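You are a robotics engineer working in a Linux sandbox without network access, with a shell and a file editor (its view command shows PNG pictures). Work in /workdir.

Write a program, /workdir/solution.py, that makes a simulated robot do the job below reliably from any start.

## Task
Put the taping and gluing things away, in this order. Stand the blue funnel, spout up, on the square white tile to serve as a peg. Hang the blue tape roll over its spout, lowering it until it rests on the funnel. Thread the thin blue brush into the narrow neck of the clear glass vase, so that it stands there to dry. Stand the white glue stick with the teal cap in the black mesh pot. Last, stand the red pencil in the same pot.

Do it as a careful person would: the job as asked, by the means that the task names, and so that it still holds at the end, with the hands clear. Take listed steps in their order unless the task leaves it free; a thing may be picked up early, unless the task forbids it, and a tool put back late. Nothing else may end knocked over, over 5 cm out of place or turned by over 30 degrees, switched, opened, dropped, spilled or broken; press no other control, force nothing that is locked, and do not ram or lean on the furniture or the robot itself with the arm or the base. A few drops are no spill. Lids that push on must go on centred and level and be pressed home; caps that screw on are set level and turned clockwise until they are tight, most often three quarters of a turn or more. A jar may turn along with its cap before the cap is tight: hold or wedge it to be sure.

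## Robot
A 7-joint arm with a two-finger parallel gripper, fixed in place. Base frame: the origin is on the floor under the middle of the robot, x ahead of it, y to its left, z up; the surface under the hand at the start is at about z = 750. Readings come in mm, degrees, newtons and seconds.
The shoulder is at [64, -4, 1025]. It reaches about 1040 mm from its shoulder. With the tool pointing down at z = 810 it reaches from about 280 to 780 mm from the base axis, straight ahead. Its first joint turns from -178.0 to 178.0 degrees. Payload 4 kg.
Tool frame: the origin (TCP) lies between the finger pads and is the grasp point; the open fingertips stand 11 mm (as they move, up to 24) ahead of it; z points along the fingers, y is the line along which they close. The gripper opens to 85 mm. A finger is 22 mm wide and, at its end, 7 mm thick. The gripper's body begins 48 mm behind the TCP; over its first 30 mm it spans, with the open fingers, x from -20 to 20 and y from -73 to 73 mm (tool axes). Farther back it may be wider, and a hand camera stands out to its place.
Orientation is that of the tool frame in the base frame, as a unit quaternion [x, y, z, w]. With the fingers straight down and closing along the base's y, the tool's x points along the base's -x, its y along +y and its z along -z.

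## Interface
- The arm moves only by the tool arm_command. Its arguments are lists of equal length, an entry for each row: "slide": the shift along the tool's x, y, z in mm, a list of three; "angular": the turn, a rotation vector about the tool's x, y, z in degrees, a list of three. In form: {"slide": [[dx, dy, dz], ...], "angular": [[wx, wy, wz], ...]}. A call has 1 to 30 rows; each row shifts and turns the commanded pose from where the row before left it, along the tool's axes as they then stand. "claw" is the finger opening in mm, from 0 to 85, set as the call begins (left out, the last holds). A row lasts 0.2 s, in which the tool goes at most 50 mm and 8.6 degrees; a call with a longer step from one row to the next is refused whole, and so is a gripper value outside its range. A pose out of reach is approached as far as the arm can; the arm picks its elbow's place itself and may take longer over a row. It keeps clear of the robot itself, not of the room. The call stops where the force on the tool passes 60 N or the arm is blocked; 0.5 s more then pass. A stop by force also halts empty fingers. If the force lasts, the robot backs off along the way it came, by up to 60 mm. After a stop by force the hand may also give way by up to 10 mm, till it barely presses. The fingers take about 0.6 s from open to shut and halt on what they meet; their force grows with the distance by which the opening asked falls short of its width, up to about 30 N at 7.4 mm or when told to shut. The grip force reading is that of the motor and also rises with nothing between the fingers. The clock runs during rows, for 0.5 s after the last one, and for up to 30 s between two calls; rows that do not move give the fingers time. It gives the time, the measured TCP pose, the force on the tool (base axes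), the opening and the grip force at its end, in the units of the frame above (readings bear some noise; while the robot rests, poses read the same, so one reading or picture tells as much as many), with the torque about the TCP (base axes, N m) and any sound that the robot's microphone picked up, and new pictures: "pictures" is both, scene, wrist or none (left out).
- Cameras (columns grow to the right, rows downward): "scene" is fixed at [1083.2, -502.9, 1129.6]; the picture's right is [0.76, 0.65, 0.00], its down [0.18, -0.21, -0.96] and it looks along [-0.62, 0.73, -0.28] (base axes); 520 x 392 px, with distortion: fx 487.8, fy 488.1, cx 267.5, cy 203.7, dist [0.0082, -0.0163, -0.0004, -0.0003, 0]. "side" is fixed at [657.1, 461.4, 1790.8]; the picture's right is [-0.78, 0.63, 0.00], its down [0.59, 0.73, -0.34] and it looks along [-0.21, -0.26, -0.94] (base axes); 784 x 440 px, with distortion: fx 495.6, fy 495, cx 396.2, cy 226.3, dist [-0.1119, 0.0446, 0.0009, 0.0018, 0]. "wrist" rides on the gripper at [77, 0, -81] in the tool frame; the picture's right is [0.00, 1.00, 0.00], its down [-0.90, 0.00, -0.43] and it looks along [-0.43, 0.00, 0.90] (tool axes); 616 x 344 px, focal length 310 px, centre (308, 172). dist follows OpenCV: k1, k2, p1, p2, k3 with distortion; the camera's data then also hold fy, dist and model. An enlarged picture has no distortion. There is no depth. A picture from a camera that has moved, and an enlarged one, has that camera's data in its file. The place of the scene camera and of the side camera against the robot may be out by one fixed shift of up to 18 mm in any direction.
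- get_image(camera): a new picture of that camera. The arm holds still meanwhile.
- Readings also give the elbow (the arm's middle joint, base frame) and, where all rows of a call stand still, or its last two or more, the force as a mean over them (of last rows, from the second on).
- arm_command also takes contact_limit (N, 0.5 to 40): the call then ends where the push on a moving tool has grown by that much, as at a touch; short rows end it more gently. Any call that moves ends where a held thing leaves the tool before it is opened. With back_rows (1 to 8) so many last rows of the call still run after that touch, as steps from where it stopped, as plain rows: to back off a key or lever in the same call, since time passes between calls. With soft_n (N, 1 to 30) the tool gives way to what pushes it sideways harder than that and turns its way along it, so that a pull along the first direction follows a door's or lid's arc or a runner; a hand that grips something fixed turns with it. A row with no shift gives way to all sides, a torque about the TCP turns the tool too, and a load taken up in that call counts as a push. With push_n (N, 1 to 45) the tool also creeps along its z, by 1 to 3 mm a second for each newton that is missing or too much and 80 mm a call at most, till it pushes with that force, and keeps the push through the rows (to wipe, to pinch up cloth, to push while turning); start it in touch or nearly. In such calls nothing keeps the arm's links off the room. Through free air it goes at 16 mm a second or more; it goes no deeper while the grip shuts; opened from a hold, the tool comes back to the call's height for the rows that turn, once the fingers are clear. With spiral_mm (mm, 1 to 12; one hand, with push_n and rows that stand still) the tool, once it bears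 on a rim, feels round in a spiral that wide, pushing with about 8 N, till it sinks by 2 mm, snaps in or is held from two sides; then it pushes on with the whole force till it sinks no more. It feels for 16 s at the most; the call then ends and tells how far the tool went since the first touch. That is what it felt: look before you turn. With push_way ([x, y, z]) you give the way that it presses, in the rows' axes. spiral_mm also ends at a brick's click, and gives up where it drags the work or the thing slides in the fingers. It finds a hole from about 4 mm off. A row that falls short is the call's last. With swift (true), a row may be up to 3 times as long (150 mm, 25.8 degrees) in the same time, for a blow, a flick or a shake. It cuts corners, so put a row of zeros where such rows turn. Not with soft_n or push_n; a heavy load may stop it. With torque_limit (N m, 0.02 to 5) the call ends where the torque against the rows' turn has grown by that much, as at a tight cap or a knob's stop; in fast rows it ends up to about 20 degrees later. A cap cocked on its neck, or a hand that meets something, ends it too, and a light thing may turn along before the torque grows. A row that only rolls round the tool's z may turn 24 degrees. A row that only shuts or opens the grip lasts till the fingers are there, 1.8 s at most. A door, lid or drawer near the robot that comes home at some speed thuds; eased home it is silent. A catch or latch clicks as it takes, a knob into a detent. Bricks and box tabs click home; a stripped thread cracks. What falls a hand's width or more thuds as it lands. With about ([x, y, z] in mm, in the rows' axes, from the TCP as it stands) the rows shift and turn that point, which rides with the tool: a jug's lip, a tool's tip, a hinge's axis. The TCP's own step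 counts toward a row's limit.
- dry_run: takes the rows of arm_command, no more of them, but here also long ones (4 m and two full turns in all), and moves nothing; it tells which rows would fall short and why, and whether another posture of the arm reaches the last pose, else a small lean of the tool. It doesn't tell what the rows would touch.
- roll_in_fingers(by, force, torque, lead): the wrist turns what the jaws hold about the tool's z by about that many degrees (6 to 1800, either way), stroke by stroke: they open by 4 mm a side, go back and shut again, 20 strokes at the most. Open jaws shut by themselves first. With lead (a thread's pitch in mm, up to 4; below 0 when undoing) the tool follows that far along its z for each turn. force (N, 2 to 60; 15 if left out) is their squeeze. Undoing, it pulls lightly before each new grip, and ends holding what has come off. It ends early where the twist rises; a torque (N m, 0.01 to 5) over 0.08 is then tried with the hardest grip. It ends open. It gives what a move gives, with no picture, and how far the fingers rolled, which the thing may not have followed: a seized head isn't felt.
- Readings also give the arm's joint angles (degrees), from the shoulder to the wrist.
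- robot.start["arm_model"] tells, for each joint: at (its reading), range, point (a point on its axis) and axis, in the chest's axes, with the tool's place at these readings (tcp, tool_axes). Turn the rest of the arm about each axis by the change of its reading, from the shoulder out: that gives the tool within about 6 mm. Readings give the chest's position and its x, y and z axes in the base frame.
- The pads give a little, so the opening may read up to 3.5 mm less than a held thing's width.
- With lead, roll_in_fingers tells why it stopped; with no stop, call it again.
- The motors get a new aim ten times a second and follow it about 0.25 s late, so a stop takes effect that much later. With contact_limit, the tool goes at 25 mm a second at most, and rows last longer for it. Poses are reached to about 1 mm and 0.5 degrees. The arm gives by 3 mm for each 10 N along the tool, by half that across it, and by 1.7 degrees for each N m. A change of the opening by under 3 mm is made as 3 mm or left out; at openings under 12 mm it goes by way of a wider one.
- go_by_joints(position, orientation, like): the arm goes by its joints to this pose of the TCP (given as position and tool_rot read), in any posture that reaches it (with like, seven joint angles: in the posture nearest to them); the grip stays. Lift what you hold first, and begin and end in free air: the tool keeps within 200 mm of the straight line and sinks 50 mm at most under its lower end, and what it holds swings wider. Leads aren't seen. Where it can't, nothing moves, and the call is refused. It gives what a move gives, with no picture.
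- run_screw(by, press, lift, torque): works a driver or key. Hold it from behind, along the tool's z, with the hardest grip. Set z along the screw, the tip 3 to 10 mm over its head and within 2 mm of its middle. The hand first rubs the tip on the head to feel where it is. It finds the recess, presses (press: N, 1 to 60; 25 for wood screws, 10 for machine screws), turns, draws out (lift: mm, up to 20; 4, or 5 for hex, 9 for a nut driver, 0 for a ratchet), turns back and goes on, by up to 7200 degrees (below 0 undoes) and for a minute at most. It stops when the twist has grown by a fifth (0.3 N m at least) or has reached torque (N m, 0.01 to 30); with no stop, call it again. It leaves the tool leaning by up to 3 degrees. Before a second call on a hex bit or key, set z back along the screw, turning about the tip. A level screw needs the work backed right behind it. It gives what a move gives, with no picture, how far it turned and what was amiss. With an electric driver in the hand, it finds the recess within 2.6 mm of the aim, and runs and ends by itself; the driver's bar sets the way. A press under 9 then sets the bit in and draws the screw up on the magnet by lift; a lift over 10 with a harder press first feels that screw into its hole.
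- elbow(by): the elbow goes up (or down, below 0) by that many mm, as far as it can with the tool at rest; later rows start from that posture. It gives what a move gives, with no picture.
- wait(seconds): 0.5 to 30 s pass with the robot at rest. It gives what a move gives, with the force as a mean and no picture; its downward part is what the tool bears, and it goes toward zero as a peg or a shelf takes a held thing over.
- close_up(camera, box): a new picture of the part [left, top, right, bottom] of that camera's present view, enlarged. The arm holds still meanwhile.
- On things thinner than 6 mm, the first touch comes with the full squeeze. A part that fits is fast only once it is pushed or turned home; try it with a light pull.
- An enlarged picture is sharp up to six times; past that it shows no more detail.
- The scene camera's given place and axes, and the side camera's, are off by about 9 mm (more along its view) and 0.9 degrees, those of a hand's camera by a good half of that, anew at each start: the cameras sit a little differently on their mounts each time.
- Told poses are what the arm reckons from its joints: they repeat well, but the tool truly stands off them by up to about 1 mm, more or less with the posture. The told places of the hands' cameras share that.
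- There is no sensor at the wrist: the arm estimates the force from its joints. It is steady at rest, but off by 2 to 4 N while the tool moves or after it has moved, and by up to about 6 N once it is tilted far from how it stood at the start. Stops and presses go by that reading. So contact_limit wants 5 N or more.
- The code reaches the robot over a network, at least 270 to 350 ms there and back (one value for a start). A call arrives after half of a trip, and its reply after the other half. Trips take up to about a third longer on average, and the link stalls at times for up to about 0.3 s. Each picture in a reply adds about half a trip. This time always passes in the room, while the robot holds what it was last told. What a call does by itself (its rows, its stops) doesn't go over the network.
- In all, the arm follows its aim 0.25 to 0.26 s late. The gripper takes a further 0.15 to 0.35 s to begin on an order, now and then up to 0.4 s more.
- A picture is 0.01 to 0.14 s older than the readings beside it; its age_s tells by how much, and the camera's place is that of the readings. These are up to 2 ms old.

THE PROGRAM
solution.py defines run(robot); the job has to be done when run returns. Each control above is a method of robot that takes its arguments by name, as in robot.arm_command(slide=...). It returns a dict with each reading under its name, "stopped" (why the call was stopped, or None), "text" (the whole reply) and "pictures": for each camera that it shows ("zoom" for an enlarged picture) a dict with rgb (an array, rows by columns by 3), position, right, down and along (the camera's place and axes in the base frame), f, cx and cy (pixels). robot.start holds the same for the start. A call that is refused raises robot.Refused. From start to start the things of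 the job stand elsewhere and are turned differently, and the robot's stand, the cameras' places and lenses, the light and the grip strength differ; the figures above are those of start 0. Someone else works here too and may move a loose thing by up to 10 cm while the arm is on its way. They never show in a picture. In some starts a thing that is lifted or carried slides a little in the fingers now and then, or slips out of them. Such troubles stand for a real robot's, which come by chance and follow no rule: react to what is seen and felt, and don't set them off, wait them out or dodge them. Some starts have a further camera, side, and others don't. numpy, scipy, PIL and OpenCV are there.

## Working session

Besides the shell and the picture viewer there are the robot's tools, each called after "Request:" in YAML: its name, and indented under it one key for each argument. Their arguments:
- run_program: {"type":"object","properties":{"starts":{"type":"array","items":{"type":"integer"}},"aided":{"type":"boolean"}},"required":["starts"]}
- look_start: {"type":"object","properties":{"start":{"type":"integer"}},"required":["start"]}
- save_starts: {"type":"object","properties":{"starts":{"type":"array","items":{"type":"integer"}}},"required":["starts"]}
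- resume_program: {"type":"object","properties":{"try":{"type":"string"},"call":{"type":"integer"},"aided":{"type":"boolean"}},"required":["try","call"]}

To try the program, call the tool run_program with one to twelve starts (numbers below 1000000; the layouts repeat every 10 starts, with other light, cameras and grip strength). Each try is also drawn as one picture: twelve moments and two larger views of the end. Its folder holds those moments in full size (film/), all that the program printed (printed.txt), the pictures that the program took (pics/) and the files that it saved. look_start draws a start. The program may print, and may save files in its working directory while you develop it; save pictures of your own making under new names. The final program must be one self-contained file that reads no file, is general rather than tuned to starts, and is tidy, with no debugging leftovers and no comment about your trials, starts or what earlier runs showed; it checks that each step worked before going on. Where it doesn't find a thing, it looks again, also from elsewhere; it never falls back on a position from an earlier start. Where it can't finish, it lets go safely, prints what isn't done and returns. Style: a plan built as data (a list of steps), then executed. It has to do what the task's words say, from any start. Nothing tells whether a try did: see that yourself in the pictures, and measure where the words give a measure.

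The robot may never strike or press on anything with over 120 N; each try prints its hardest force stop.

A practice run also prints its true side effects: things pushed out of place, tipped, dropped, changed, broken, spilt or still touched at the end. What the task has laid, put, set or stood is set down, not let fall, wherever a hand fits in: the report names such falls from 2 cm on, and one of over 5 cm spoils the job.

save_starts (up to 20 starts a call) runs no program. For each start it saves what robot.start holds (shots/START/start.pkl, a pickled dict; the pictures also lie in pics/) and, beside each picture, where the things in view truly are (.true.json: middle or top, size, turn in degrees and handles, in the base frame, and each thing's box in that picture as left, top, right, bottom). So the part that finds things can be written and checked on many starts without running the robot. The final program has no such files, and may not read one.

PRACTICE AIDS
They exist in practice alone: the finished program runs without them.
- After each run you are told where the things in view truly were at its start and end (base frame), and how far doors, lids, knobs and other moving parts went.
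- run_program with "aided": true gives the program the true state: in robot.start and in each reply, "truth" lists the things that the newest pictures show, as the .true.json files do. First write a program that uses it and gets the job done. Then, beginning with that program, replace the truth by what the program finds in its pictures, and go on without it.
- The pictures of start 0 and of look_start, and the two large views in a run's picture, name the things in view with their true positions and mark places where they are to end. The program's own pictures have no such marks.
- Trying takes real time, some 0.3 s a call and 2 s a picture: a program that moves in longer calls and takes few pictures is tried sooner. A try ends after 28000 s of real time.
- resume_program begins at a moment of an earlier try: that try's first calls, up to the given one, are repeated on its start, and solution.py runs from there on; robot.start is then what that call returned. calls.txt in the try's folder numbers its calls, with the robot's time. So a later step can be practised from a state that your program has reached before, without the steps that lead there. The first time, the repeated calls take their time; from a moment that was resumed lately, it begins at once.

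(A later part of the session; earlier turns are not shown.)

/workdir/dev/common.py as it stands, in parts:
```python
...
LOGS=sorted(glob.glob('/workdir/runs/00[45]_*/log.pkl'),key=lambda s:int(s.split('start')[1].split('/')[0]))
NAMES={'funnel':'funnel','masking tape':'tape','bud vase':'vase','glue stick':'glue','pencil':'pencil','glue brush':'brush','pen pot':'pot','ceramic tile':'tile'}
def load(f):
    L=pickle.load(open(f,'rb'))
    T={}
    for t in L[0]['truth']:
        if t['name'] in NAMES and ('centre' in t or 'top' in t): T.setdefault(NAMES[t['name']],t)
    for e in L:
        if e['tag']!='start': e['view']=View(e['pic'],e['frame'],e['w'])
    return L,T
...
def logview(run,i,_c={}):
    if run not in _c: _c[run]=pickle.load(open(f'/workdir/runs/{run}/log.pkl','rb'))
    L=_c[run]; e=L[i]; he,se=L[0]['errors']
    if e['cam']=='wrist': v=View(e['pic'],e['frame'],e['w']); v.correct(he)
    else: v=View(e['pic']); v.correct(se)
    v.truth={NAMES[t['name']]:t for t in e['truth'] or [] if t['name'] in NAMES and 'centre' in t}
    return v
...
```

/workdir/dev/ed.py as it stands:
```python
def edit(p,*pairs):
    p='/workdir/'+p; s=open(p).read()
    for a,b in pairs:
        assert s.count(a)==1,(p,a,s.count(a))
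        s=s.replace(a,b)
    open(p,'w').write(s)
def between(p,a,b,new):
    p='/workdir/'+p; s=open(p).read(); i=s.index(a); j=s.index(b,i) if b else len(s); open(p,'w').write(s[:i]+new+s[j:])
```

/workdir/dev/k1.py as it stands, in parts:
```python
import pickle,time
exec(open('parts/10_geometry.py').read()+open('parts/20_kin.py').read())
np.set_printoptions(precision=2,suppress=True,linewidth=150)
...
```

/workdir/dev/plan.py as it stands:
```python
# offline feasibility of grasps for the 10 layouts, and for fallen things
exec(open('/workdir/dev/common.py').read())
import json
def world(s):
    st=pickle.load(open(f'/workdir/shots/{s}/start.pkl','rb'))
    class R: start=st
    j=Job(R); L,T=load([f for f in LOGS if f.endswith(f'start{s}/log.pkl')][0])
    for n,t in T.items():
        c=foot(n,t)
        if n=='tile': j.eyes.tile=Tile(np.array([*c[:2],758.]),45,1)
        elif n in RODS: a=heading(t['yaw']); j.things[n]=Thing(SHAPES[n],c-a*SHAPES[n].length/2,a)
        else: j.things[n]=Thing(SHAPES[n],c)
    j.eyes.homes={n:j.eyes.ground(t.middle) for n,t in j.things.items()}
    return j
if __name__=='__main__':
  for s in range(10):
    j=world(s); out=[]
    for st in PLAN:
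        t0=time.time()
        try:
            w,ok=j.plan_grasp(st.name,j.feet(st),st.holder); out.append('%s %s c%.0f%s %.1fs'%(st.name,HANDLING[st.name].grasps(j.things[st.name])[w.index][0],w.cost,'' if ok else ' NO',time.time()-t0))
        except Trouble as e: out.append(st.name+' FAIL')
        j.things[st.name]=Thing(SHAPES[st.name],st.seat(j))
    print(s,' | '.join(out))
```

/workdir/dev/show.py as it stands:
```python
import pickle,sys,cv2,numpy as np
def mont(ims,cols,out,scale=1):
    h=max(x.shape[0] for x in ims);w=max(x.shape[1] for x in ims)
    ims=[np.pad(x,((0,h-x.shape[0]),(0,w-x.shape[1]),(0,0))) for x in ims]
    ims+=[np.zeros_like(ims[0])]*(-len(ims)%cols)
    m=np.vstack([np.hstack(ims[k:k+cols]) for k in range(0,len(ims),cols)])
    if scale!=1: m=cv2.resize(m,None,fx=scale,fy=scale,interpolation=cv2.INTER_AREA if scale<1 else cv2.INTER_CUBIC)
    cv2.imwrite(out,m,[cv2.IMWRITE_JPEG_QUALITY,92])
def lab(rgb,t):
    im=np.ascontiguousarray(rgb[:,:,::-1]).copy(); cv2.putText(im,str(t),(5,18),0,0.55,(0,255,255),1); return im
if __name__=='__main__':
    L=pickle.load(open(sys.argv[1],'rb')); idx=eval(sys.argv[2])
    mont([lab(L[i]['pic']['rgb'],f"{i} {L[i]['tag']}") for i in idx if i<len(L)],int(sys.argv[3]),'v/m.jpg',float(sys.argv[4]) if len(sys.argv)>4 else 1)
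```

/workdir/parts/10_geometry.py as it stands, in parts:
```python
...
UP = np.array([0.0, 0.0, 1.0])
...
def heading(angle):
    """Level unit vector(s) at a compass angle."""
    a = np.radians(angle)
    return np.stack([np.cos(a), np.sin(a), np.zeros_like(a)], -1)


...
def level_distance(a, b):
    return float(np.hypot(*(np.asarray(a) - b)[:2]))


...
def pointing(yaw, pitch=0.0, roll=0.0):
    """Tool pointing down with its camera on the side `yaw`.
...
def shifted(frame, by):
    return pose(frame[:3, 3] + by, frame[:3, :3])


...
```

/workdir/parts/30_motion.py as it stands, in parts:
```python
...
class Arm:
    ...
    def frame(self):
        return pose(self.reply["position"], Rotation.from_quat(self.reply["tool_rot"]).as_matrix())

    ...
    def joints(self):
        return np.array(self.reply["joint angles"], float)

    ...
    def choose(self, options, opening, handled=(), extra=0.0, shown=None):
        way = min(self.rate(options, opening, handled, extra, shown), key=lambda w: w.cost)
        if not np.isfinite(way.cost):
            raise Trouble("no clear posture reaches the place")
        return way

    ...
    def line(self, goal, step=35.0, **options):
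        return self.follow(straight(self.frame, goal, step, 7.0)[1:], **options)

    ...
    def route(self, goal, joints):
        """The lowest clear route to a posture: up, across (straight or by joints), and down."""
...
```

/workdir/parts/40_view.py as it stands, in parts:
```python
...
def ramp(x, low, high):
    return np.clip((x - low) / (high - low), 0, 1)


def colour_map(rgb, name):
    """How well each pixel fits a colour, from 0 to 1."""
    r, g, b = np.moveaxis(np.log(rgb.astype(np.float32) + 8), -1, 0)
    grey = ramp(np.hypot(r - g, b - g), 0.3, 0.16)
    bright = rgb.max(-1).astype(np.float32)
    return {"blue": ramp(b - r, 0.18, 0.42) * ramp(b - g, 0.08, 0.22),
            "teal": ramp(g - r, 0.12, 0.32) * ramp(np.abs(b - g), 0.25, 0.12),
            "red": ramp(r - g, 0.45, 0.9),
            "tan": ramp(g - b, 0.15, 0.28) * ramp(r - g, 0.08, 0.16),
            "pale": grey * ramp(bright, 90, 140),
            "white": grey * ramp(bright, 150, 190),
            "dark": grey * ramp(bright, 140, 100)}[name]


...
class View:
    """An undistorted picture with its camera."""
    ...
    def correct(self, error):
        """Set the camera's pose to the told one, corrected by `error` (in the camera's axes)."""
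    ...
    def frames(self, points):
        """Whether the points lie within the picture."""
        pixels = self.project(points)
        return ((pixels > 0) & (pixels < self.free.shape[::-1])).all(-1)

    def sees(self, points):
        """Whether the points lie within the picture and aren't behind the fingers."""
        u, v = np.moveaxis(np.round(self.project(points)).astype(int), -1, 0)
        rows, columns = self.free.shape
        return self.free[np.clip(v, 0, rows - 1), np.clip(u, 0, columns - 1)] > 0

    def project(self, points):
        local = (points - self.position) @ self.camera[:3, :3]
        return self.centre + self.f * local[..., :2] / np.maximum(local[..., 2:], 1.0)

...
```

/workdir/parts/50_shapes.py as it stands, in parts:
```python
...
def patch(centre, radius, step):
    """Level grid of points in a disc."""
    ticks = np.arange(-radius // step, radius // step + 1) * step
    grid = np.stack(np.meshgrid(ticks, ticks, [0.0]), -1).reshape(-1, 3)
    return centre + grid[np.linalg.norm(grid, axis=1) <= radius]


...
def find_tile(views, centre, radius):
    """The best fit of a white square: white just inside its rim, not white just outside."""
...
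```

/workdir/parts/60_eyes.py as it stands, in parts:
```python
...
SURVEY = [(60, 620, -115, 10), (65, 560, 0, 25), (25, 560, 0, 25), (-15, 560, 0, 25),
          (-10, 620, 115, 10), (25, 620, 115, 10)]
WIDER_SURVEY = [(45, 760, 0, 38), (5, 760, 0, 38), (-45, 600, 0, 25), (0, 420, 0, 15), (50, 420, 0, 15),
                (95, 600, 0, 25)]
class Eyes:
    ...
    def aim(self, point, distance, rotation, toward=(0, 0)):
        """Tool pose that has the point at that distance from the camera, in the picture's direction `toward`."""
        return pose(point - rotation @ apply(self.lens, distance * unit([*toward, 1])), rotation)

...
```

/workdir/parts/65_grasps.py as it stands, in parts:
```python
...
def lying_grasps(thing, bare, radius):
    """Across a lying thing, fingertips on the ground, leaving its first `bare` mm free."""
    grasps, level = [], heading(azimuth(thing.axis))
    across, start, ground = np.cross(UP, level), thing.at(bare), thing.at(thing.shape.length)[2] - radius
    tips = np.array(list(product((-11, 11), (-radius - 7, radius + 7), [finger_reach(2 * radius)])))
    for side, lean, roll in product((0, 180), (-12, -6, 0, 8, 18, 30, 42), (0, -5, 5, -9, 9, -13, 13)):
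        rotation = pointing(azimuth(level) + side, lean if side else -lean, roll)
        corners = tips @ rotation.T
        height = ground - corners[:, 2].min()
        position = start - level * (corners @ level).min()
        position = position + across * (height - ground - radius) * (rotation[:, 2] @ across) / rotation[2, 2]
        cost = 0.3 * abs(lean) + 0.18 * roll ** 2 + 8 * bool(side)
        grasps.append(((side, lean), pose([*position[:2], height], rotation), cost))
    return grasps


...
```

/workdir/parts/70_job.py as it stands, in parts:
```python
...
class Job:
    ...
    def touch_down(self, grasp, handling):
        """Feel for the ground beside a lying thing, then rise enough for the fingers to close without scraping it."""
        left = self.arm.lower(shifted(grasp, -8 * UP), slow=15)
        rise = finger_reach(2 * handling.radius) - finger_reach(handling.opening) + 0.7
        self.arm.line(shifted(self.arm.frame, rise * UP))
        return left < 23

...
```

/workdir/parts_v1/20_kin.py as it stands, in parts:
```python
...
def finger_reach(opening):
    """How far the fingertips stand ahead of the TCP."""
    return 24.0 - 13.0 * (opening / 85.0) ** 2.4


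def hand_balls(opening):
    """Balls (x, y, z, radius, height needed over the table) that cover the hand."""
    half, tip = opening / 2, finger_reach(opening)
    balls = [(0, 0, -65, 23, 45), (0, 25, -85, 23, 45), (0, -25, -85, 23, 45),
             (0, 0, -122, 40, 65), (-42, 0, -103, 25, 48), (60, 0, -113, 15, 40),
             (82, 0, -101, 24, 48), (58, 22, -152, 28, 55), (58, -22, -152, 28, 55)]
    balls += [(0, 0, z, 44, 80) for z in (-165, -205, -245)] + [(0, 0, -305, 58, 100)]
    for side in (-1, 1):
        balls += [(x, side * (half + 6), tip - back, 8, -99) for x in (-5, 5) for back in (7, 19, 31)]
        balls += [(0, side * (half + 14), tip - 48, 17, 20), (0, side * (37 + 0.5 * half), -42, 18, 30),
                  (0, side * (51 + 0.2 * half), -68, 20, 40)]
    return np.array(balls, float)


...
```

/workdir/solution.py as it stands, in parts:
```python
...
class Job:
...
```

View /workdir/runs/020_start21/film.png

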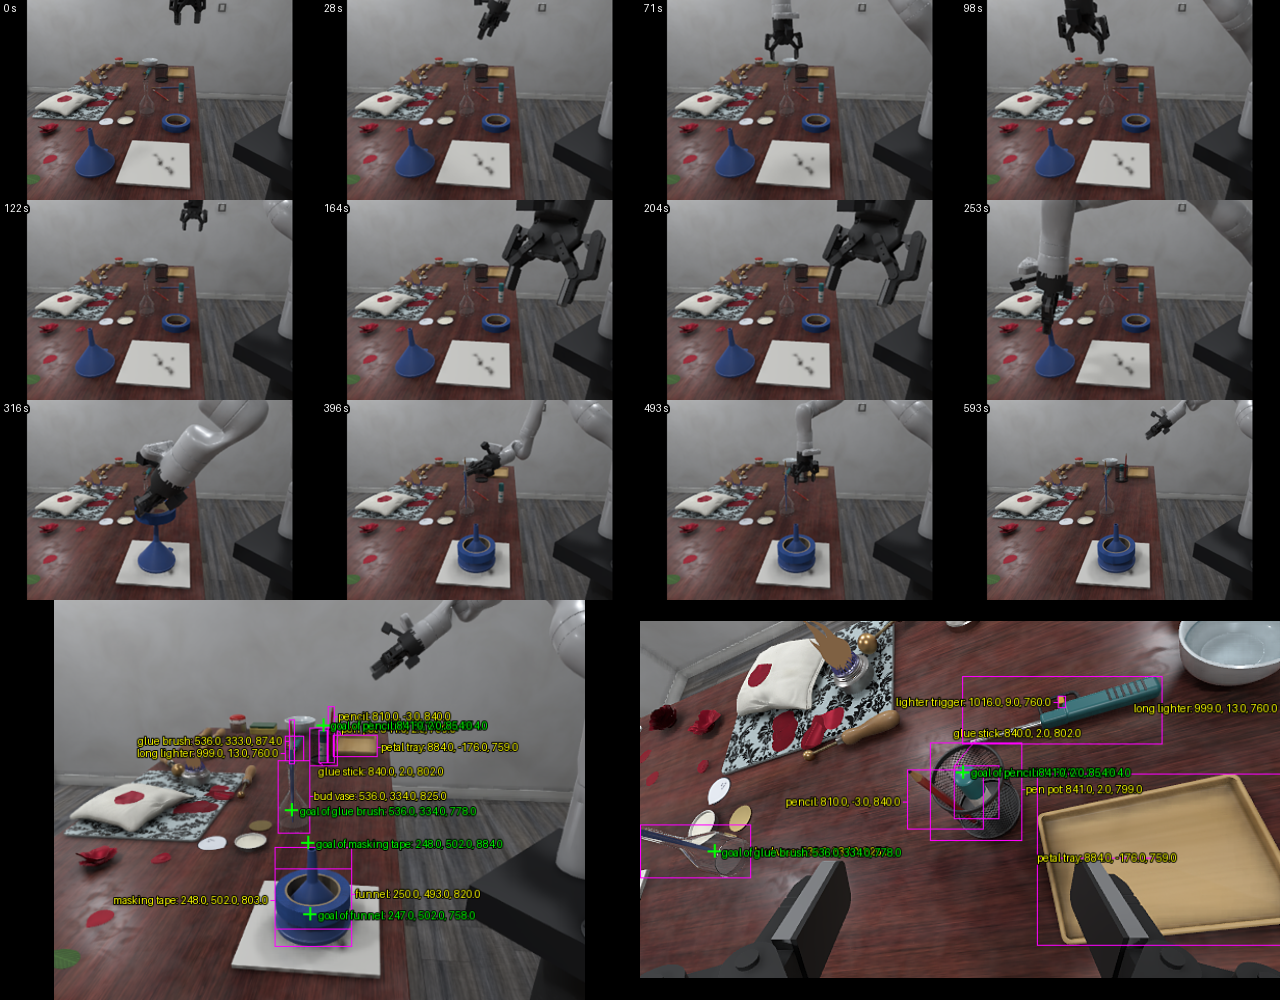

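```bash
cd /workdir && grep -v REFUSED runs/020_start21/dbg.txt | head -24 | cut -c1-190; grep REFUSED runs/020_start21/dbg.txt | cut -c1-200 | awk 'NR%12==1'; sed -n 20,60p runs/020_start21/calls.txt | cut -c1-200; python3 dev/show.py runs/020_start26/log.pkl "[34,35]" 2
```

```text
[19 49s] search pencil -> o[741.8 145.2 754. ] ax(169,tilt 90.0) s0.77 [655.4 161.7 754. ] TRUE [655.0, 161.0, 754.0] yaw 169.0 tilt 0 pic8
[19 49s] search tape -> o[375.6 307.3 750. ] ax(0,tilt 0.0) s0.75 [375.6 307.3 762.5] TRUE [375.0, 307.0, 762.0] yaw -176.0 tilt 0 pic8
[19 49s] search glue -> o[527.4 134.9 750. ] ax(0,tilt 0.0) s0.65 [527.4 134.9 798.5] TRUE [527.0, 135.0, 798.0] yaw -136.0 tilt 0 pic8
[19 49s] search funnel -> o[359.2 651.5 750. ] ax(0,tilt 0.0) s0.67 [359.2 651.5 812.5] TRUE [365.0, 644.0, 812.0] yaw -49.0 tilt 0 pic8
[19 49s] search vase -> o[536.6 334.5 750. ] ax(0,tilt 0.0) s0.33 [536.6 334.5 825. ] TRUE [536.0, 334.0, 825.0] yaw 31.0 tilt 0 pic8
[19 49s] search brush -> o[640.5 -41.5 752.3] ax(55,tilt 89.0) s0.82 [704.5  51.  754.3] TRUE [704.0, 51.0, 755.0] yaw 56.0 tilt 0 pic8
[19 49s] search pot -> o[841.    2.5 750. ] ax(0,tilt 0.0) s0.64 [841.    2.5 799. ] TRUE [841.0, 2.0, 799.0] yaw -41.0 tilt 0 pic8
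[22 73s] search vase -> o[536.2 333.7 750. ] ax(0,tilt 0.0) s0.39 [536.2 333.7 825. ] TRUE [536.0, 334.0, 825.0] yaw 31.0 tilt 0 pic9
[23 73s] seen_shift o[741.8 145.2 754. ] ax(169,tilt 90.0) s0.77 55 -> o[738.9 142.7 752.2] ax(169,tilt 90.0) s0.68 shift [-2.9 -2.5 -1.8] pic10
[24 73s] seen_shift o[375.6 307.3 750. ] ax(0,tilt 0.0) s0.75 55 -> o[370.8 301.8 750.3] ax(0,tilt 0.0) s0.69 shift [-4.8 -5.5  0.3] pic11
[25 73s] seen_shift o[527.4 134.9 750. ] ax(0,tilt 0.0) s0.65 55 -> o[523.7 131.4 749.4] ax(0,tilt 0.0) s0.57 shift [-3.7 -3.5 -0.6] pic12
[26 73s] seen_shift o[359.2 651.5 750. ] ax(0,tilt 0.0) s0.67 55 -> o[356.1 643.  749.3] ax(0,tilt 0.0) s0.62 shift [-3.1 -8.5 -0.7] pic13
[27 73s] seen_shift o[536.2 333.7 750. ] ax(0,tilt 0.0) s0.39 55 -> o[532.1 328.  749.4] ax(0,tilt 0.0) s0.29 shift [-4.1 -5.7 -0.6] pic14
[28 73s] seen_shift o[640.5 -41.5 752.3] ax(55,tilt 89.0) s0.82 55 -> o[636.8 -43.9 748.9] ax(55,tilt 89.0) s0.62 shift [-3.8 -2.4 -3.4] pic15
[29 73s] seen_shift o[841.    2.5 750. ] ax(0,tilt 0.0) s0.64 55 -> o[837.9   0.4 746.5] ax(0,tilt 0.0) s0.52 shift [-3.1 -2.1 -3.5] pic16
[29 73s] calibrate_scene  -> None [-13.5   5.7  -3.3] hand [ 0.5 -1.2 -5.1]
[29 73s] == funnel
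[165 242s] locate_tile  -> Tile(centre=array([247.8, 503.1, 758. ]), yaw=45, score=0.8186050653457642) 
[167 246s] search funnel -> o[359.2 651.7 750. ] ax(0,tilt 0.0) s0.58 [359.2 651.7 812.5] TRUE [365.0, 644.0, 812.0] yaw -49.0 tilt 0 pic29
[167 246s] plan_grasp funnel tile -> . Way#52 F[359.2 651.7 926. ] z[ 10.  18. -98.] q[66. 54.  0. 43.  1. 70. -6.] c5 True
[169 251s] grip 48 -> 48.0 z 926.1 f [0.5, -0.6, -0.4]
[170 251s] search funnel -> o[358.8 651.5 750. ] ax(0,tilt 0.0) s0.58 [358.8 651.5 812.5] TRUE [365.0, 644.0, 812.0] yaw -49.0 tilt 0 pic30
[170 251s] has_moved funnel -> False 
[173 257s] lower F[358.8 651.5 854. ] z[ 10.  18. -98.] -> 0.3 force [-0.7, -1.1, -0.2]
[66 164s]    REFUSED go_by_joints it found no way there; nothing moved
[90 184s]    REFUSED go_by_joints it found no way there; nothing moved
[114 202s]    REFUSED go_by_joints it found no way there; nothing moved
[138 221s]    REFUSED go_by_joints it found no way there; nothing moved
[162 239s]    REFUSED go_by_joints it found no way there; nothing moved
20 71.3 s arm_command
21 72.8 s go_by_joints
22 73.3 s get_image
23 74.0 s close_up
24 74.7 s close_up
25 75.4 s close_up
26 76.1 s close_up
27 76.8 s close_up
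28 77.6 s close_up
29 78.3 s close_up
30 81.5 s arm_command
31 81.9 s get_image
32 86.2 s go_by_joints
33 89.9 s go_by_joints
34 93.7 s go_by_joints
35 97.5 s go_by_joints
36 97.9 s get_image
37 102.7 s arm_command
38 105.0 s go_by_joints
39 105.4 s get_image
40 108.8 s arm_command
41 110.7 s go_by_joints
42 111.1 s get_image
43 114.7 s arm_command
44 116.5 s go_by_joints
45 116.9 s get_image
46 121.8 s arm_command
47 123.9 s go_by_joints
48 124.3 s get_image
49 127.7 s arm_command
50 128.0 s get_image
51 132.5 s arm_command
52 134.2 s go_by_joints
53 134.6 s get_image
54 138.6 s arm_command
55 139.0 s get_image
56 143.6 s arm_command
57 146.1 s go_by_joints
58 146.5 s get_image
59 150.9 s arm_command
60 153.1 s go_by_joints
```

View /workdir/v/m.jpg

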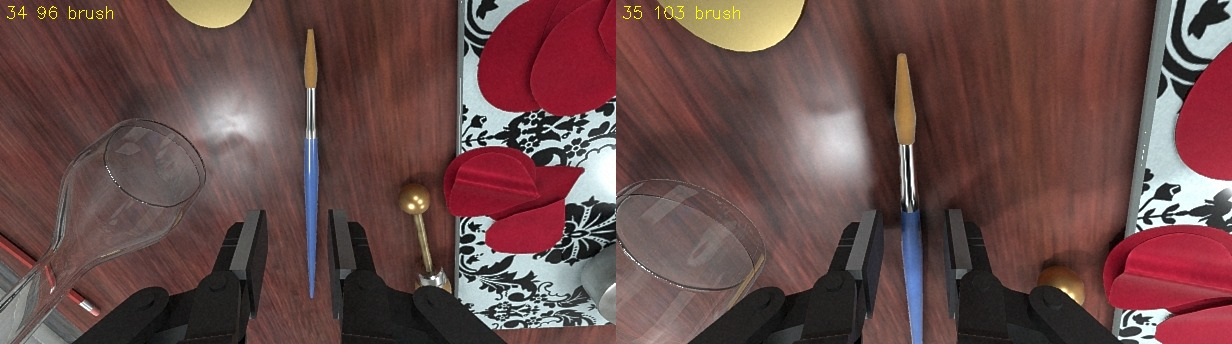

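```bash
cd /workdir && python3 - <<'EOF'
exec(open('/workdir/dev/common.py').read())
L=pickle.load(open('runs/020_start26/log.pkl','rb'))
print(L[35]['frame'],L[35]['w'])
run='020_start21'
L=pickle.load(open(f'runs/{run}/log.pkl','rb'))
V=[logview(run,i) for i in range(len(L)) if L[i]['cam']=='wrist' and 2<i<9]
print(find_tile(V,np.array([410,200,750.]),650))
v=logview(run,17); print(L[17]['tag'],find_tile([v],np.array([247,502,758.]),130))
EOF
grep -h "grip 0" -B4 runs/0{13,14,18,19,20}_*/dbg.txt | grep -E "grip 0|STOP" | awk '/STOP/{s=$0; next} s{match(s,/\[[-0-9.]+, [-0-9.]+, [-0-9.]+\]/); p=substr(s,RSTART,RLENGTH); print p, $4,$5,$6,$7,$8,$9,$10,$11,$12; s=""}' | head -70 | awk '{gsub(/[\[\],]/,""); printf "stop %s w %s z %s dz %.1f fz %s\n",$3,$6,$8,$8-$3,$12}' | column -c 200; python3 dev/show.py runs/020_start21/log.pkl "[17,3,4]" 2
```

```text
[[ -0.52   0.85   0.   641.  ]
 [  0.84   0.52  -0.17 304.  ]
 [ -0.14  -0.08  -0.99 777.6 ]
 [  0.     0.     0.     1.  ]] 25.9
Tile(centre=array([248., 503., 758.]), yaw=45, score=0.7757044434547424)
31 funnel Tile(centre=array([248., 503., 758.]), yaw=45, score=0.5330657362937927)bash: column: command not found
```

View /workdir/v/m.jpg

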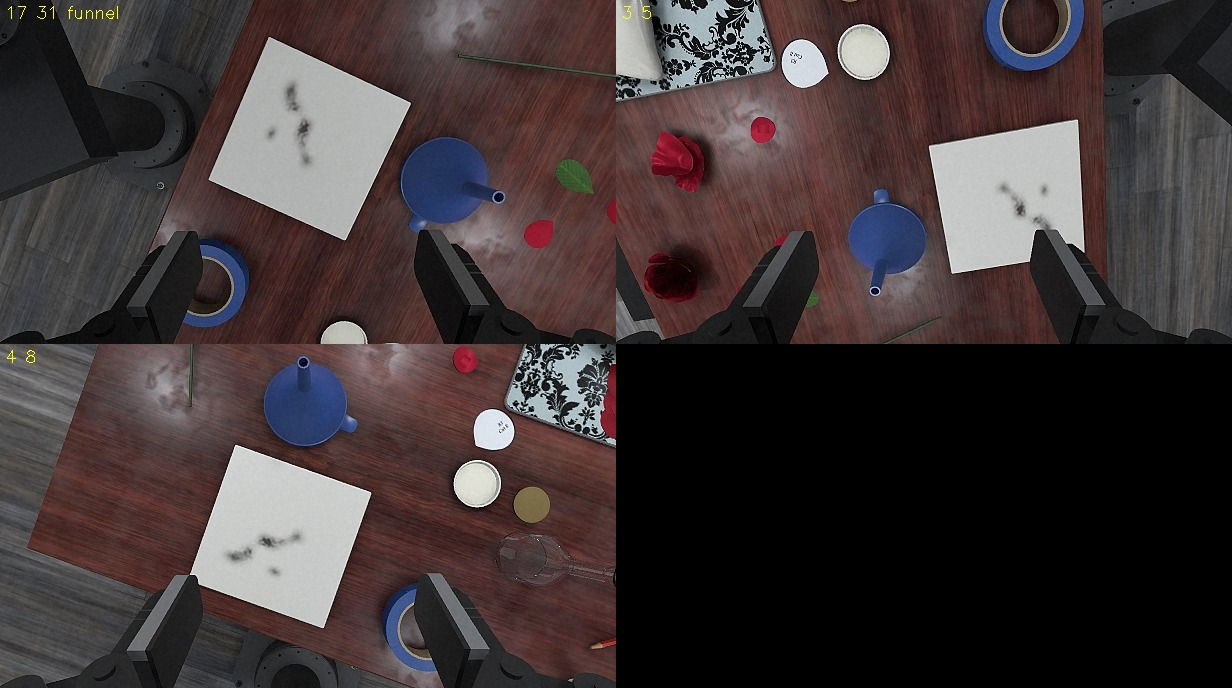

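```bash
cd /workdir && grep -h "grip 0" -B4 runs/0{13,14,18,19,20}_*/dbg.txt | grep -E "grip 0|STOP" | awk '/STOP/{s=$0; next} s{match(s,/\[[-0-9.]+, [-0-9.]+, [-0-9.]+\]/); p=substr(s,RSTART,RLENGTH); print p, $0; s=""}' | awk '{gsub(/[\[\],]/,""); printf "w%s dz%.1f fz%s | ",$9,$11-$3,$15}'; echo; cat > dev/tileb.py <<'EOF'
exec(open('/workdir/dev/common.py').read())
seen=set(); D=[]
for d in sorted(glob.glob('/workdir/runs/0*_start*'),reverse=True):
    s=d.split('start')[1]
    if s in seen or not os.path.exists(d+'/log.pkl'): continue
    L=pickle.load(open(d+'/log.pkl','rb'))
    if not L[0].get('errors') or not L[0].get('truth'): continue
    tl=[t for e in L[:12] for t in e['truth'] or [] if t['name']=='ceramic tile' and 'top' in t]
    if not tl: continue
    seen.add(s); c=np.array(tl[0]['top'],float); he=L[0]['errors'][0]
    W=[e for e in L if e['cam']=='wrist' and e['frame'] is not None][:6]+[e for e in L if e['cam']=='wrist' and e['tag'].endswith('funnel')][:1]
    D.append((s,c,he,W))
pickle.dump(D,open('/workdir/v/tiles.pkl','wb'))
for s,c,he,W in D:
    out=[]
    for e in W:
        v=View(e['pic'],e['frame'],e['w']); v.correct(he); P=patch(c,90,10.); P=P[v.sees(P)]
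        if len(P)>60: u,w=np.round(v.project(P)).astype(int).T; px=v.rgb[w,u].astype(float); r,g,b=np.log(np.median(px,0)+8); out.append('%.0f/%.0f/%.2f'%(np.median(px.max(1)),np.percentile(v.rgb.max(-1),98),np.hypot(r-g,b-g)))
    print(s,*out)
EOF
python3 dev/tileb.py
```

```text
w6.8 dz-776.1 fz | w9.0 dz-773.7 fz | w8.8 dz1.1 fz0.4 | w6.8 dz1.1 fz0.4 | w7.6 dz1.4 fz-0.8 | w9.2 dz1.0 fz0.2 | w7.2 dz1.7 fz0.0 | w9.0 dz0.1 fz0.8 | w25.0 dz3.7 fz0.4 | w8.7 dz1.0 fz0.6 | w7.2 dz1.5 fz0.3 | w8.8 dz1.2 fz-0.1 | w6.9 dz1.4 fz1.8 | w8.8 dz1.0 fz0.4 | w7.7 dz0.7 fz1.3 | w8.7 dz0.6 fz0.0 | w7.6 dz1.1 fz-0.3 | w8.1 dz0.9 fz-0.4 | w7.8 dz1.0 fz0.2 | w8.3 dz0.9 fz1.4 | w7.5 dz1.4 fz1.2 | 
29 237/244/0.01 222/226/0.00 238/244/0.00 221/223/0.01
26 228/234/0.02 254/255/0.02 254/255/0.02
23 254/255/0.09 255/255/0.08 255/255/0.08 255/255/0.00
22 235/248/0.03 234/246/0.04 229/241/0.03 214/220/0.03
21 197/209/0.01 202/210/0.01 199/206/0.01 179/183/0.02
20 238/242/0.03 226/232/0.04 245/250/0.04
19 255/255/0.03 255/255/0.02 242/249/0.05 255/255/0.00
16 209/221/0.08 230/236/0.09 222/226/0.09
14 205/208/0.03 208/213/0.04 201/206/0.04
10 236/242/0.04 235/241/0.04 228/235/0.04
5 220/225/0.04 234/244/0.04 211/216/0.05
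18 245/252/0.16 234/237/0.16 221/225/0.16
13 246/249/0.03 241/246/0.03 222/229/0.03 240/247/0.03
11 184/190/0.06 197/201/0.07 174/180/0.06 188/192/0.07
17 206/209/0.02 216/225/0.03 223/227/0.03
15 212/217/0.05 221/227/0.05 213/218/0.04
12 255/255/0.00 255/255/0.04 229/233/0.05
9 241/250/0.08 255/255/0.05 255/255/0.04 255/255/0.04
3 226/229/0.04 220/231/0.04 207/214/0.03 203/209/0.04
1 213/219/0.10 222/225/0.10 207/209/0.10 232/235/0.11
0 255/255/0.00 236/248/0.01 255/255/0.00
8 248/249/0.06 243/249/0.06 241/247/0.06
7 251/255/0.11 255/255/0.04 243/246/0.11
6 242/254/0.01 238/245/0.01 237/239/0.01
4 229/234/0.05 223/230/0.05 213/216/0.05
2 219/233/0.09 220/226/0.10 240/244/0.10 229/231/0.10
```

```bash
cd /workdir && python3 - <<'EOF'
exec(open('dev/ed.py').read())
edit('parts/40_view.py',('''    grey = ramp(np.hypot(r - g, b - g), 0.3, 0.16)
    bright = rgb.max(-1).astype(np.float32)
''','''    tint, bright = np.hypot(r - g, b - g), rgb.max(-1).astype(np.float32)
    grey, brightest = ramp(tint, 0.3, 0.16), max(float(np.percentile(bright, 98)), 140)
'''),('''grey * ramp(bright, 150, 190),''','''ramp(tint, 0.4, 0.25) * ramp(bright / brightest, 0.62, 0.8),'''))
edit('parts/20_kin.py',('''def hand_balls(opening):''','''def tip_corners(opening):
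    """The fingertips' outer corners, in the tool frame."""
    return np.array(list(product((-11, 11), (-opening / 2 - 7, opening / 2 + 7), [finger_reach(opening)])))


def hand_balls(opening):'''))
edit('parts/65_grasps.py',('''    tips = np.array(list(product((-11, 11), (-radius - 7, radius + 7), [finger_reach(2 * radius)])))
''',''),('corners = tips @ rotation.T','corners = tip_corners(2 * radius) @ rotation.T'))
edit('parts/70_job.py',('''then rise enough for the fingers to close without scraping it."""''','''then go to the height at which the closed fingers just touch it."""'''),
('''        rise = finger_reach(2 * handling.radius) - finger_reach(handling.opening) + 0.7
        self.arm.line(shifted(self.arm.frame, rise * UP))
''','''        now, closed = ((tip_corners(gap) @ grasp[2, :3]).min() for gap in (handling.opening, 2 * handling.radius))
        self.arm.line(shifted(self.arm.frame, (now - closed) * UP))
'''))
EOF
cat > dev/tileb2.py <<'EOF'
exec(open('/workdir/dev/common.py').read())
D=pickle.load(open('/workdir/v/tiles.pkl','rb'))
for s,c,he,W in D:
    out=[]
    for gain in ([1,1,1],[0.7,0.65,0.58],[0.62,0.68,0.75]):
        V=[]
        for e in W:
            p=dict(e['pic']); p['rgb']=(p['rgb']*np.array(gain)).astype(np.uint8); v=View(p,e['frame'],e['w']); v.correct(he); V.append(v)
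        a=find_tile(V[:6],np.array([410,200,750.]),650); b=find_tile(V[6:] or V[:1],c,130)
        out.append('%.2f(%.0f) %.2f(%.0f)'%(a.score,level_distance(a.centre,c),b.score,level_distance(b.centre,c)))
    print(s,' | '.join(out),flush=True)
EOF
python3 dev/tileb2.py; python3 - <<'EOF'
exec(open('/workdir/dev/common.py').read())
L=pickle.load(open('runs/020_start21/log.pkl','rb'))
for i in range(17,30): print(i,L[i]['tag'],L[i]['frame'][:3,3],L[i]['frame'][:3,2])
EOF
```

```text
29 0.82(2) 0.72(2) | 0.82(2) 0.72(2) | 0.82(2) 0.72(2)
26 0.79(3) 0.71(1) | 0.79(3) 0.71(1) | 0.79(3) 0.71(1)
23 0.81(1) 0.71(1) | 0.81(1) 0.71(1) | 0.81(1) 0.71(1)
22 0.78(1) 0.71(1) | 0.78(1) 0.71(1) | 0.78(1) 0.71(1)
21 0.78(1) 0.71(1) | 0.78(1) 0.70(1) | 0.78(1) 0.71(1)
20 0.81(1) 0.69(2) | 0.81(1) 0.69(2) | 0.81(1) 0.69(2)
19 0.81(1) 0.71(3) | 0.81(1) 0.71(3) | 0.81(1) 0.71(3)
16 0.74(0) 0.71(1) | 0.74(0) 0.71(1) | 0.74(0) 0.71(1)
14 0.80(1) 0.71(1) | 0.80(1) 0.71(1) | 0.79(1) 0.70(1)
10 0.81(1) 0.71(1) | 0.81(1) 0.71(1) | 0.81(1) 0.71(1)
5 0.79(0) 0.70(1) | 0.79(0) 0.71(1) | 0.79(0) 0.70(1)
18 0.80(3) 0.71(1) | 0.62(3) 0.55(1) | 0.80(3) 0.71(1)
13 0.81(1) 0.71(1) | 0.81(1) 0.71(1) | 0.81(1) 0.71(1)
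11 0.79(2) 0.70(1) | 0.78(2) 0.70(1) | 0.79(2) 0.70(1)
17 0.79(1) 0.72(1) | 0.80(1) 0.72(1) | 0.79(1) 0.72(1)
15 0.79(1) 0.71(2) | 0.79(1) 0.71(2) | 0.78(1) 0.71(2)
12 0.76(1) 0.71(2) | 0.76(1) 0.71(2) | 0.76(1) 0.71(2)
9 0.79(1) 0.71(2) | 0.79(1) 0.71(2) | 0.80(1) 0.71(2)
3 0.82(1) 0.71(2) | 0.82(1) 0.71(2) | 0.82(1) 0.70(2)
1 0.79(1) 0.71(1) | 0.79(1) 0.71(1) | 0.79(1) 0.71(1)
0 0.81(2) 0.71(1) | 0.81(2) 0.71(1) | 0.81(2) 0.71(1)
8 0.82(1) 0.71(1) | 0.82(1) 0.71(1) | 0.81(1) 0.71(1)
7 0.80(1) 0.71(1) | 0.80(1) 0.71(1) | 0.80(1) 0.71(1)
6 0.75(0) 0.70(2) | 0.75(0) 0.70(2) | 0.75(0) 0.70(2)
4 0.79(1) 0.72(1) | 0.79(1) 0.72(1) | 0.79(1) 0.72(1)
2 0.76(2) 0.71(2) | 0.76(2) 0.71(2) | 0.76(2) 0.71(2)
17 31 funnel [ 290.3  487.7 1054.1] [-0.32  0.11 -0.94]
18 36 funnel [ 401.2  492.2 1070.4] [ 0.09 -0.14 -0.99]
19 39 funnel [ 283.4  480.2 1073.3] [ 0.18  0.38 -0.91]
20 42 funnel [ 539.2  224.2 1073.7] [ 0.38  0.18 -0.91]
21 45 funnel [ 571.4 -136.5 1073.2] [ 0.41 -0.11 -0.91]
22 48 funnel [ 655.8  -54.8 1070.5] [-0.05  0.17 -0.98]
23 50 funnel [ 581.1  296.2 1070.5] [-0.13  0.11 -0.99]
24 53 funnel [ 524.5  464.9 1058.4] [ 0.43  0.43 -0.79]
25 55 funnel [ 716.1   58.1 1058.3] [ 0.62  0.06 -0.79]
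26 58 funnel [ 462.4 -402.4 1073.7] [ 0.3  -0.3  -0.91]
27 61 funnel [ 505.6   -0.2 1073.5] [ 0.26  0.   -0.97]
28 64 funnel [ 346.5  341.6 1074.1] [ 0.17  0.19 -0.97]
29 167 funnel [294.7 618.6 968.5] [ 0.37  0.28 -0.88]
```

```bash
cd /workdir && grep -n "brightest\|tip_corners" parts/*.py | cut -c1-140; python3 - <<'EOF'
__name__='x'; exec(open('/workdir/dev/plan.py').read())
j=world(1); a=j.arm; e=j.eyes
def sim(way):
    a.reply=dict(a.reply); f=way.frames[0]
    a.reply.update({'position':f[:3,3].tolist(),'tool_rot':Rotation.from_matrix(f[:3,:3]).as_quat().tolist(),'joint angles':way.joints.tolist()})
for b,d,s,p in SURVEY+WIDER_SURVEY:
    f=e.aim(e.base+d*heading(b),430,pointing(b+s,p)); w=a.choose([[f]],85)
    r=a.route(w.frames[0],w.joints)
    print((b,d,s,p),f[:3,3],np.round(w.joints),'c%.0f'%w.cost,'by joints' if r[2] is not None else 'straight'); sim(w)
EOF
```

```text
parts/20_kin.py:8:def tip_corners(opening):
parts/40_view.py:20:    grey, brightest = ramp(tint, 0.3, 0.16), max(float(np.percentile(bright, 98)), 140)
parts/40_view.py:26:            "white": ramp(tint, 0.4, 0.25) * ramp(bright / brightest, 0.62, 0.8),
parts/65_grasps.py:28:        corners = tip_corners(2 * radius) @ rotation.T
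parts/70_job.py:54:        now, closed = ((tip_corners(gap) @ grasp[2, :3]).min() for gap in (handling.opening, 2 * handling.radius))
(60, 620, -115, 10) [ 400.9   493.03 1070.4 ] [  60.   48.    0.   29.    9.  107. -112.] c22 by joints
(65, 560, 0, 25) [ 283.42  479.43 1073.37] [65. 13.  0. 92. -0. 50.  0.] c5 straight
(25, 560, 0, 25) [ 539.32  223.65 1073.37] [25. 13.  0. 92. -0. 50.  0.] c2 straight
(-15, 560, 0, 25) [ 570.94 -136.78 1073.37] [-15.  13.   0.  92.  -0.  50.   0.] c2 straight
(-10, 620, 115, 10) [ 656.56  -55.84 1070.4 ] [-10.  48.   0.  29.  -9. 107. 113.] c16 straight
(25, 620, 115, 10) [ 580.71  296.43 1070.4 ] [ 25.  48.   0.  29.  -9. 107. 113.] c13 straight
(45, 760, 0, 38) [ 524.47  464.65 1058.1 ] [45. 24.  0. 86. -0. 32.  0.] c4 straight
(5, 760, 0, 38) [ 714.47   57.39 1058.1 ] [ 5. 24.  0. 86. -0. 32.  0.] c2 straight
(-45, 600, 0, 25) [ 462.38 -402.2  1073.37] [-45.  18.   0.  85.  -0.  52.   0.] c2 straight
(0, 420, 0, 15) [ 505.55    0.13 1073.86] [-0.  8.  0. 95. -0. 62.  0.] c2 straight
(50, 420, 0, 15) [ 346.3   341.4  1073.86] [50.  8.  0. 95. -0. 62.  0.] c2 straight
(95, 600, 0, 25) [  10.29  566.75 1073.37] [95. 18.  0. 85. -0. 52.  0.] c2 straight
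```

```bash
cd /workdir && for d in runs/01[3-9]_* runs/020_*; do awk -v d=$d '{k=$4} k=="go_by_joints"{n++; next} {if(n>=9) printf "%s:%d@%d ", d, n, $1; n=0}' $d/calls.txt; done; echo; sed -n 64,72p runs/020_start21/calls.txt
```

```text
runs/013_start8:20@208 runs/013_start8:20@302 runs/013_start8:20@397 runs/013_start8:20@492 runs/015_start12:50@466 runs/015_start12:50@568 runs/015_start12:50@668 runs/015_start12:50@767 runs/015_start14:50@150 runs/015_start14:50@258 runs/015_start14:50@364 runs/015_start14:50@472 runs/015_start14:50@577 runs/015_start14:50@687 runs/015_start14:50@794 runs/015_start14:50@902 runs/015_start14:50@1010 runs/015_start14:50@1252 runs/015_start14:50@1353 runs/015_start14:50@1457 runs/015_start14:50@1558 runs/016_start11:50@158 runs/016_start11:50@258 runs/016_start11:50@359 runs/016_start11:50@457 runs/016_start11:50@556 runs/016_start16:50@442 runs/016_start16:50@542 runs/019_start19:50@321 runs/019_start19:50@421 runs/020_start21:50@116 
64 159.6 s get_image
65 164.0 s arm_command
66 165.9 s go_by_joints
67 167.8 s go_by_joints
68 169.4 s go_by_joints
69 171.0 s go_by_joints
70 172.6 s go_by_joints
71 174.2 s go_by_joints
72 175.7 s go_by_joints
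```

```bash
cd /workdir && cat parts/*.py > solution.py && cat >> solution.py <<'EOF'


def run(robot):
    class R:
        Refused = robot.Refused
        def __getattr__(s, k): return getattr(robot, k)
    j = Job(robot); a, e = j.arm, j.eyes
    np.set_printoptions(precision=0, suppress=True)
    for b, d, s, p in [(50, 420, 0, 15), (70, 600, 0, 25), (80, 600, 0, 25), (95, 600, 0, 25), (75, 760, 0, 38)]:
        f = e.aim(e.base + d * heading(b), 430, pointing(b + s, p)); w = a.choose([[f]], 85)
        a.line(f); print(b, 'line', a.frame[:3, 3], f[:3, 3], a.joints, w.joints, a.reply['text'][-200:].replace('\n', ' ') if np.abs(a.joints - w.joints).max() > 10 else '')
        if np.abs(a.joints - w.joints).max() > 10:
            try:
                a.reply = robot.go_by_joints(position=f[:3, 3].tolist(), like=w.joints.tolist(), orientation=Rotation.from_matrix(f[:3, :3]).as_quat().tolist()); print('  joints', a.frame[:3, 3], a.joints)
            except robot.Refused as x: print('  refused', x)
EOF
```

```text
(no output)
```

Request:
run_program:
  starts: [21]
  aided: true

```text
start 21: the program ran to its end; ended at 14 s after 6 calls; force stops 0; side effects: none; picture: runs/021_start21/film.png
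truly, at the start (base frame, mm): funnel middle [365.0, 644.0, 812.0], turned -49.0 degrees; ceramic tile top [247.0, 502.0, 758.0], turned -45.0 degrees; masking tape middle [375.0, 307.0, 762.0], turned -176.0 degrees; glue brush middle [704.0, 51.0, 755.0], turned 56.0 degrees; bud vase middle [536.0, 334.0, 825.0], turned 31.0 degrees; glue stick middle [527.0, 135.0, 798.0], turned -136.0 degrees; pen pot middle [841.0, 2.0, 799.0], turned -41.0 degrees; pencil middle [655.0, 161.0, 754.0], turned 169.0 degrees
truly, at the end (base frame, mm): funnel middle [365.0, 644.0, 812.0], turned -49.0 degrees; ceramic tile top [247.0, 502.0, 758.0], turned -45.0 degrees; masking tape middle [375.0, 307.0, 762.0], turned -176.0 degrees; glue brush middle [704.0, 51.0, 755.0], turned 56.0 degrees; bud vase middle [536.0, 334.0, 825.0], turned 31.0 degrees; glue stick middle [527.0, 135.0, 798.0], turned -136.0 degrees; pen pot middle [841.0, 2.0, 799.0], turned -41.0 degrees; pencil middle [655.0, 161.0, 754.0], turned 169.0 degrees; ceramic tile middle [247.0, 502.0, 754.0], turned -45.0 degrees; silk leaf middle [411.0, 814.0, 750.0], its own corners [[389.0, 813.0, 750.0], [415.0, 796.0, 751.0], [446.0, 834.0, 750.0], [413.0, 834.0, 751.0]], 100% lying open; small silk petal middle [473.0, 750.0, 750.0], its own corners [[455.0, 749.0, 751.0], [471.0, 731.0, 750.0], [493.0, 751.0, 751.0], [462.0, 774.0, 750.0]], 100% lying open; pink stem rose middle [270.0, 830.0, 757.0], turned 58.0 degrees
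50 line [ 346.  341. 1074.] [ 346.  342. 1074.] [54.  8.  5. 95. -1. 62.  1.] [50.  8.  0. 94. -0. 62.  0.] 
70 line [ 253.  536. 1072.] [ 254.  535. 1073.] [69. 19. -2. 84.  2. 52. -1.] [70. 18.  0. 85. -0. 52.  0.] 
80 line [ 158.  560. 1074.] [ 158.  561. 1073.] [75. 18. -6. 85.  2. 52. -2.] [80. 18.  0. 85. -0. 52.  0.] 
95 line [   9.  567. 1074.] [  10.  567. 1073.] [ 88.  19. -10.  84.   5.  53.  -4.] [95. 18.  0. 85. -0. 52.  0.] , 52.6, -3.9] elbow: [70.9, 135.1, 1423.1] joints allow a turn about the tool's z of: [50.0, -220.0] chest position: [-0.2, 0.1, 1024.8] chest axes: [[1.0, 0.0, 0.0], [0.0, 1.0, 0.0], [0.0, 0.0, 1.0]]
  refused it found no way there; nothing moved
75 line [ 231.  636. 1059.] [ 230.  635. 1058.] [72. 24. -4. 85.  4. 32. -2.] [75. 24.  0. 86. -0. 32.  0.]
```

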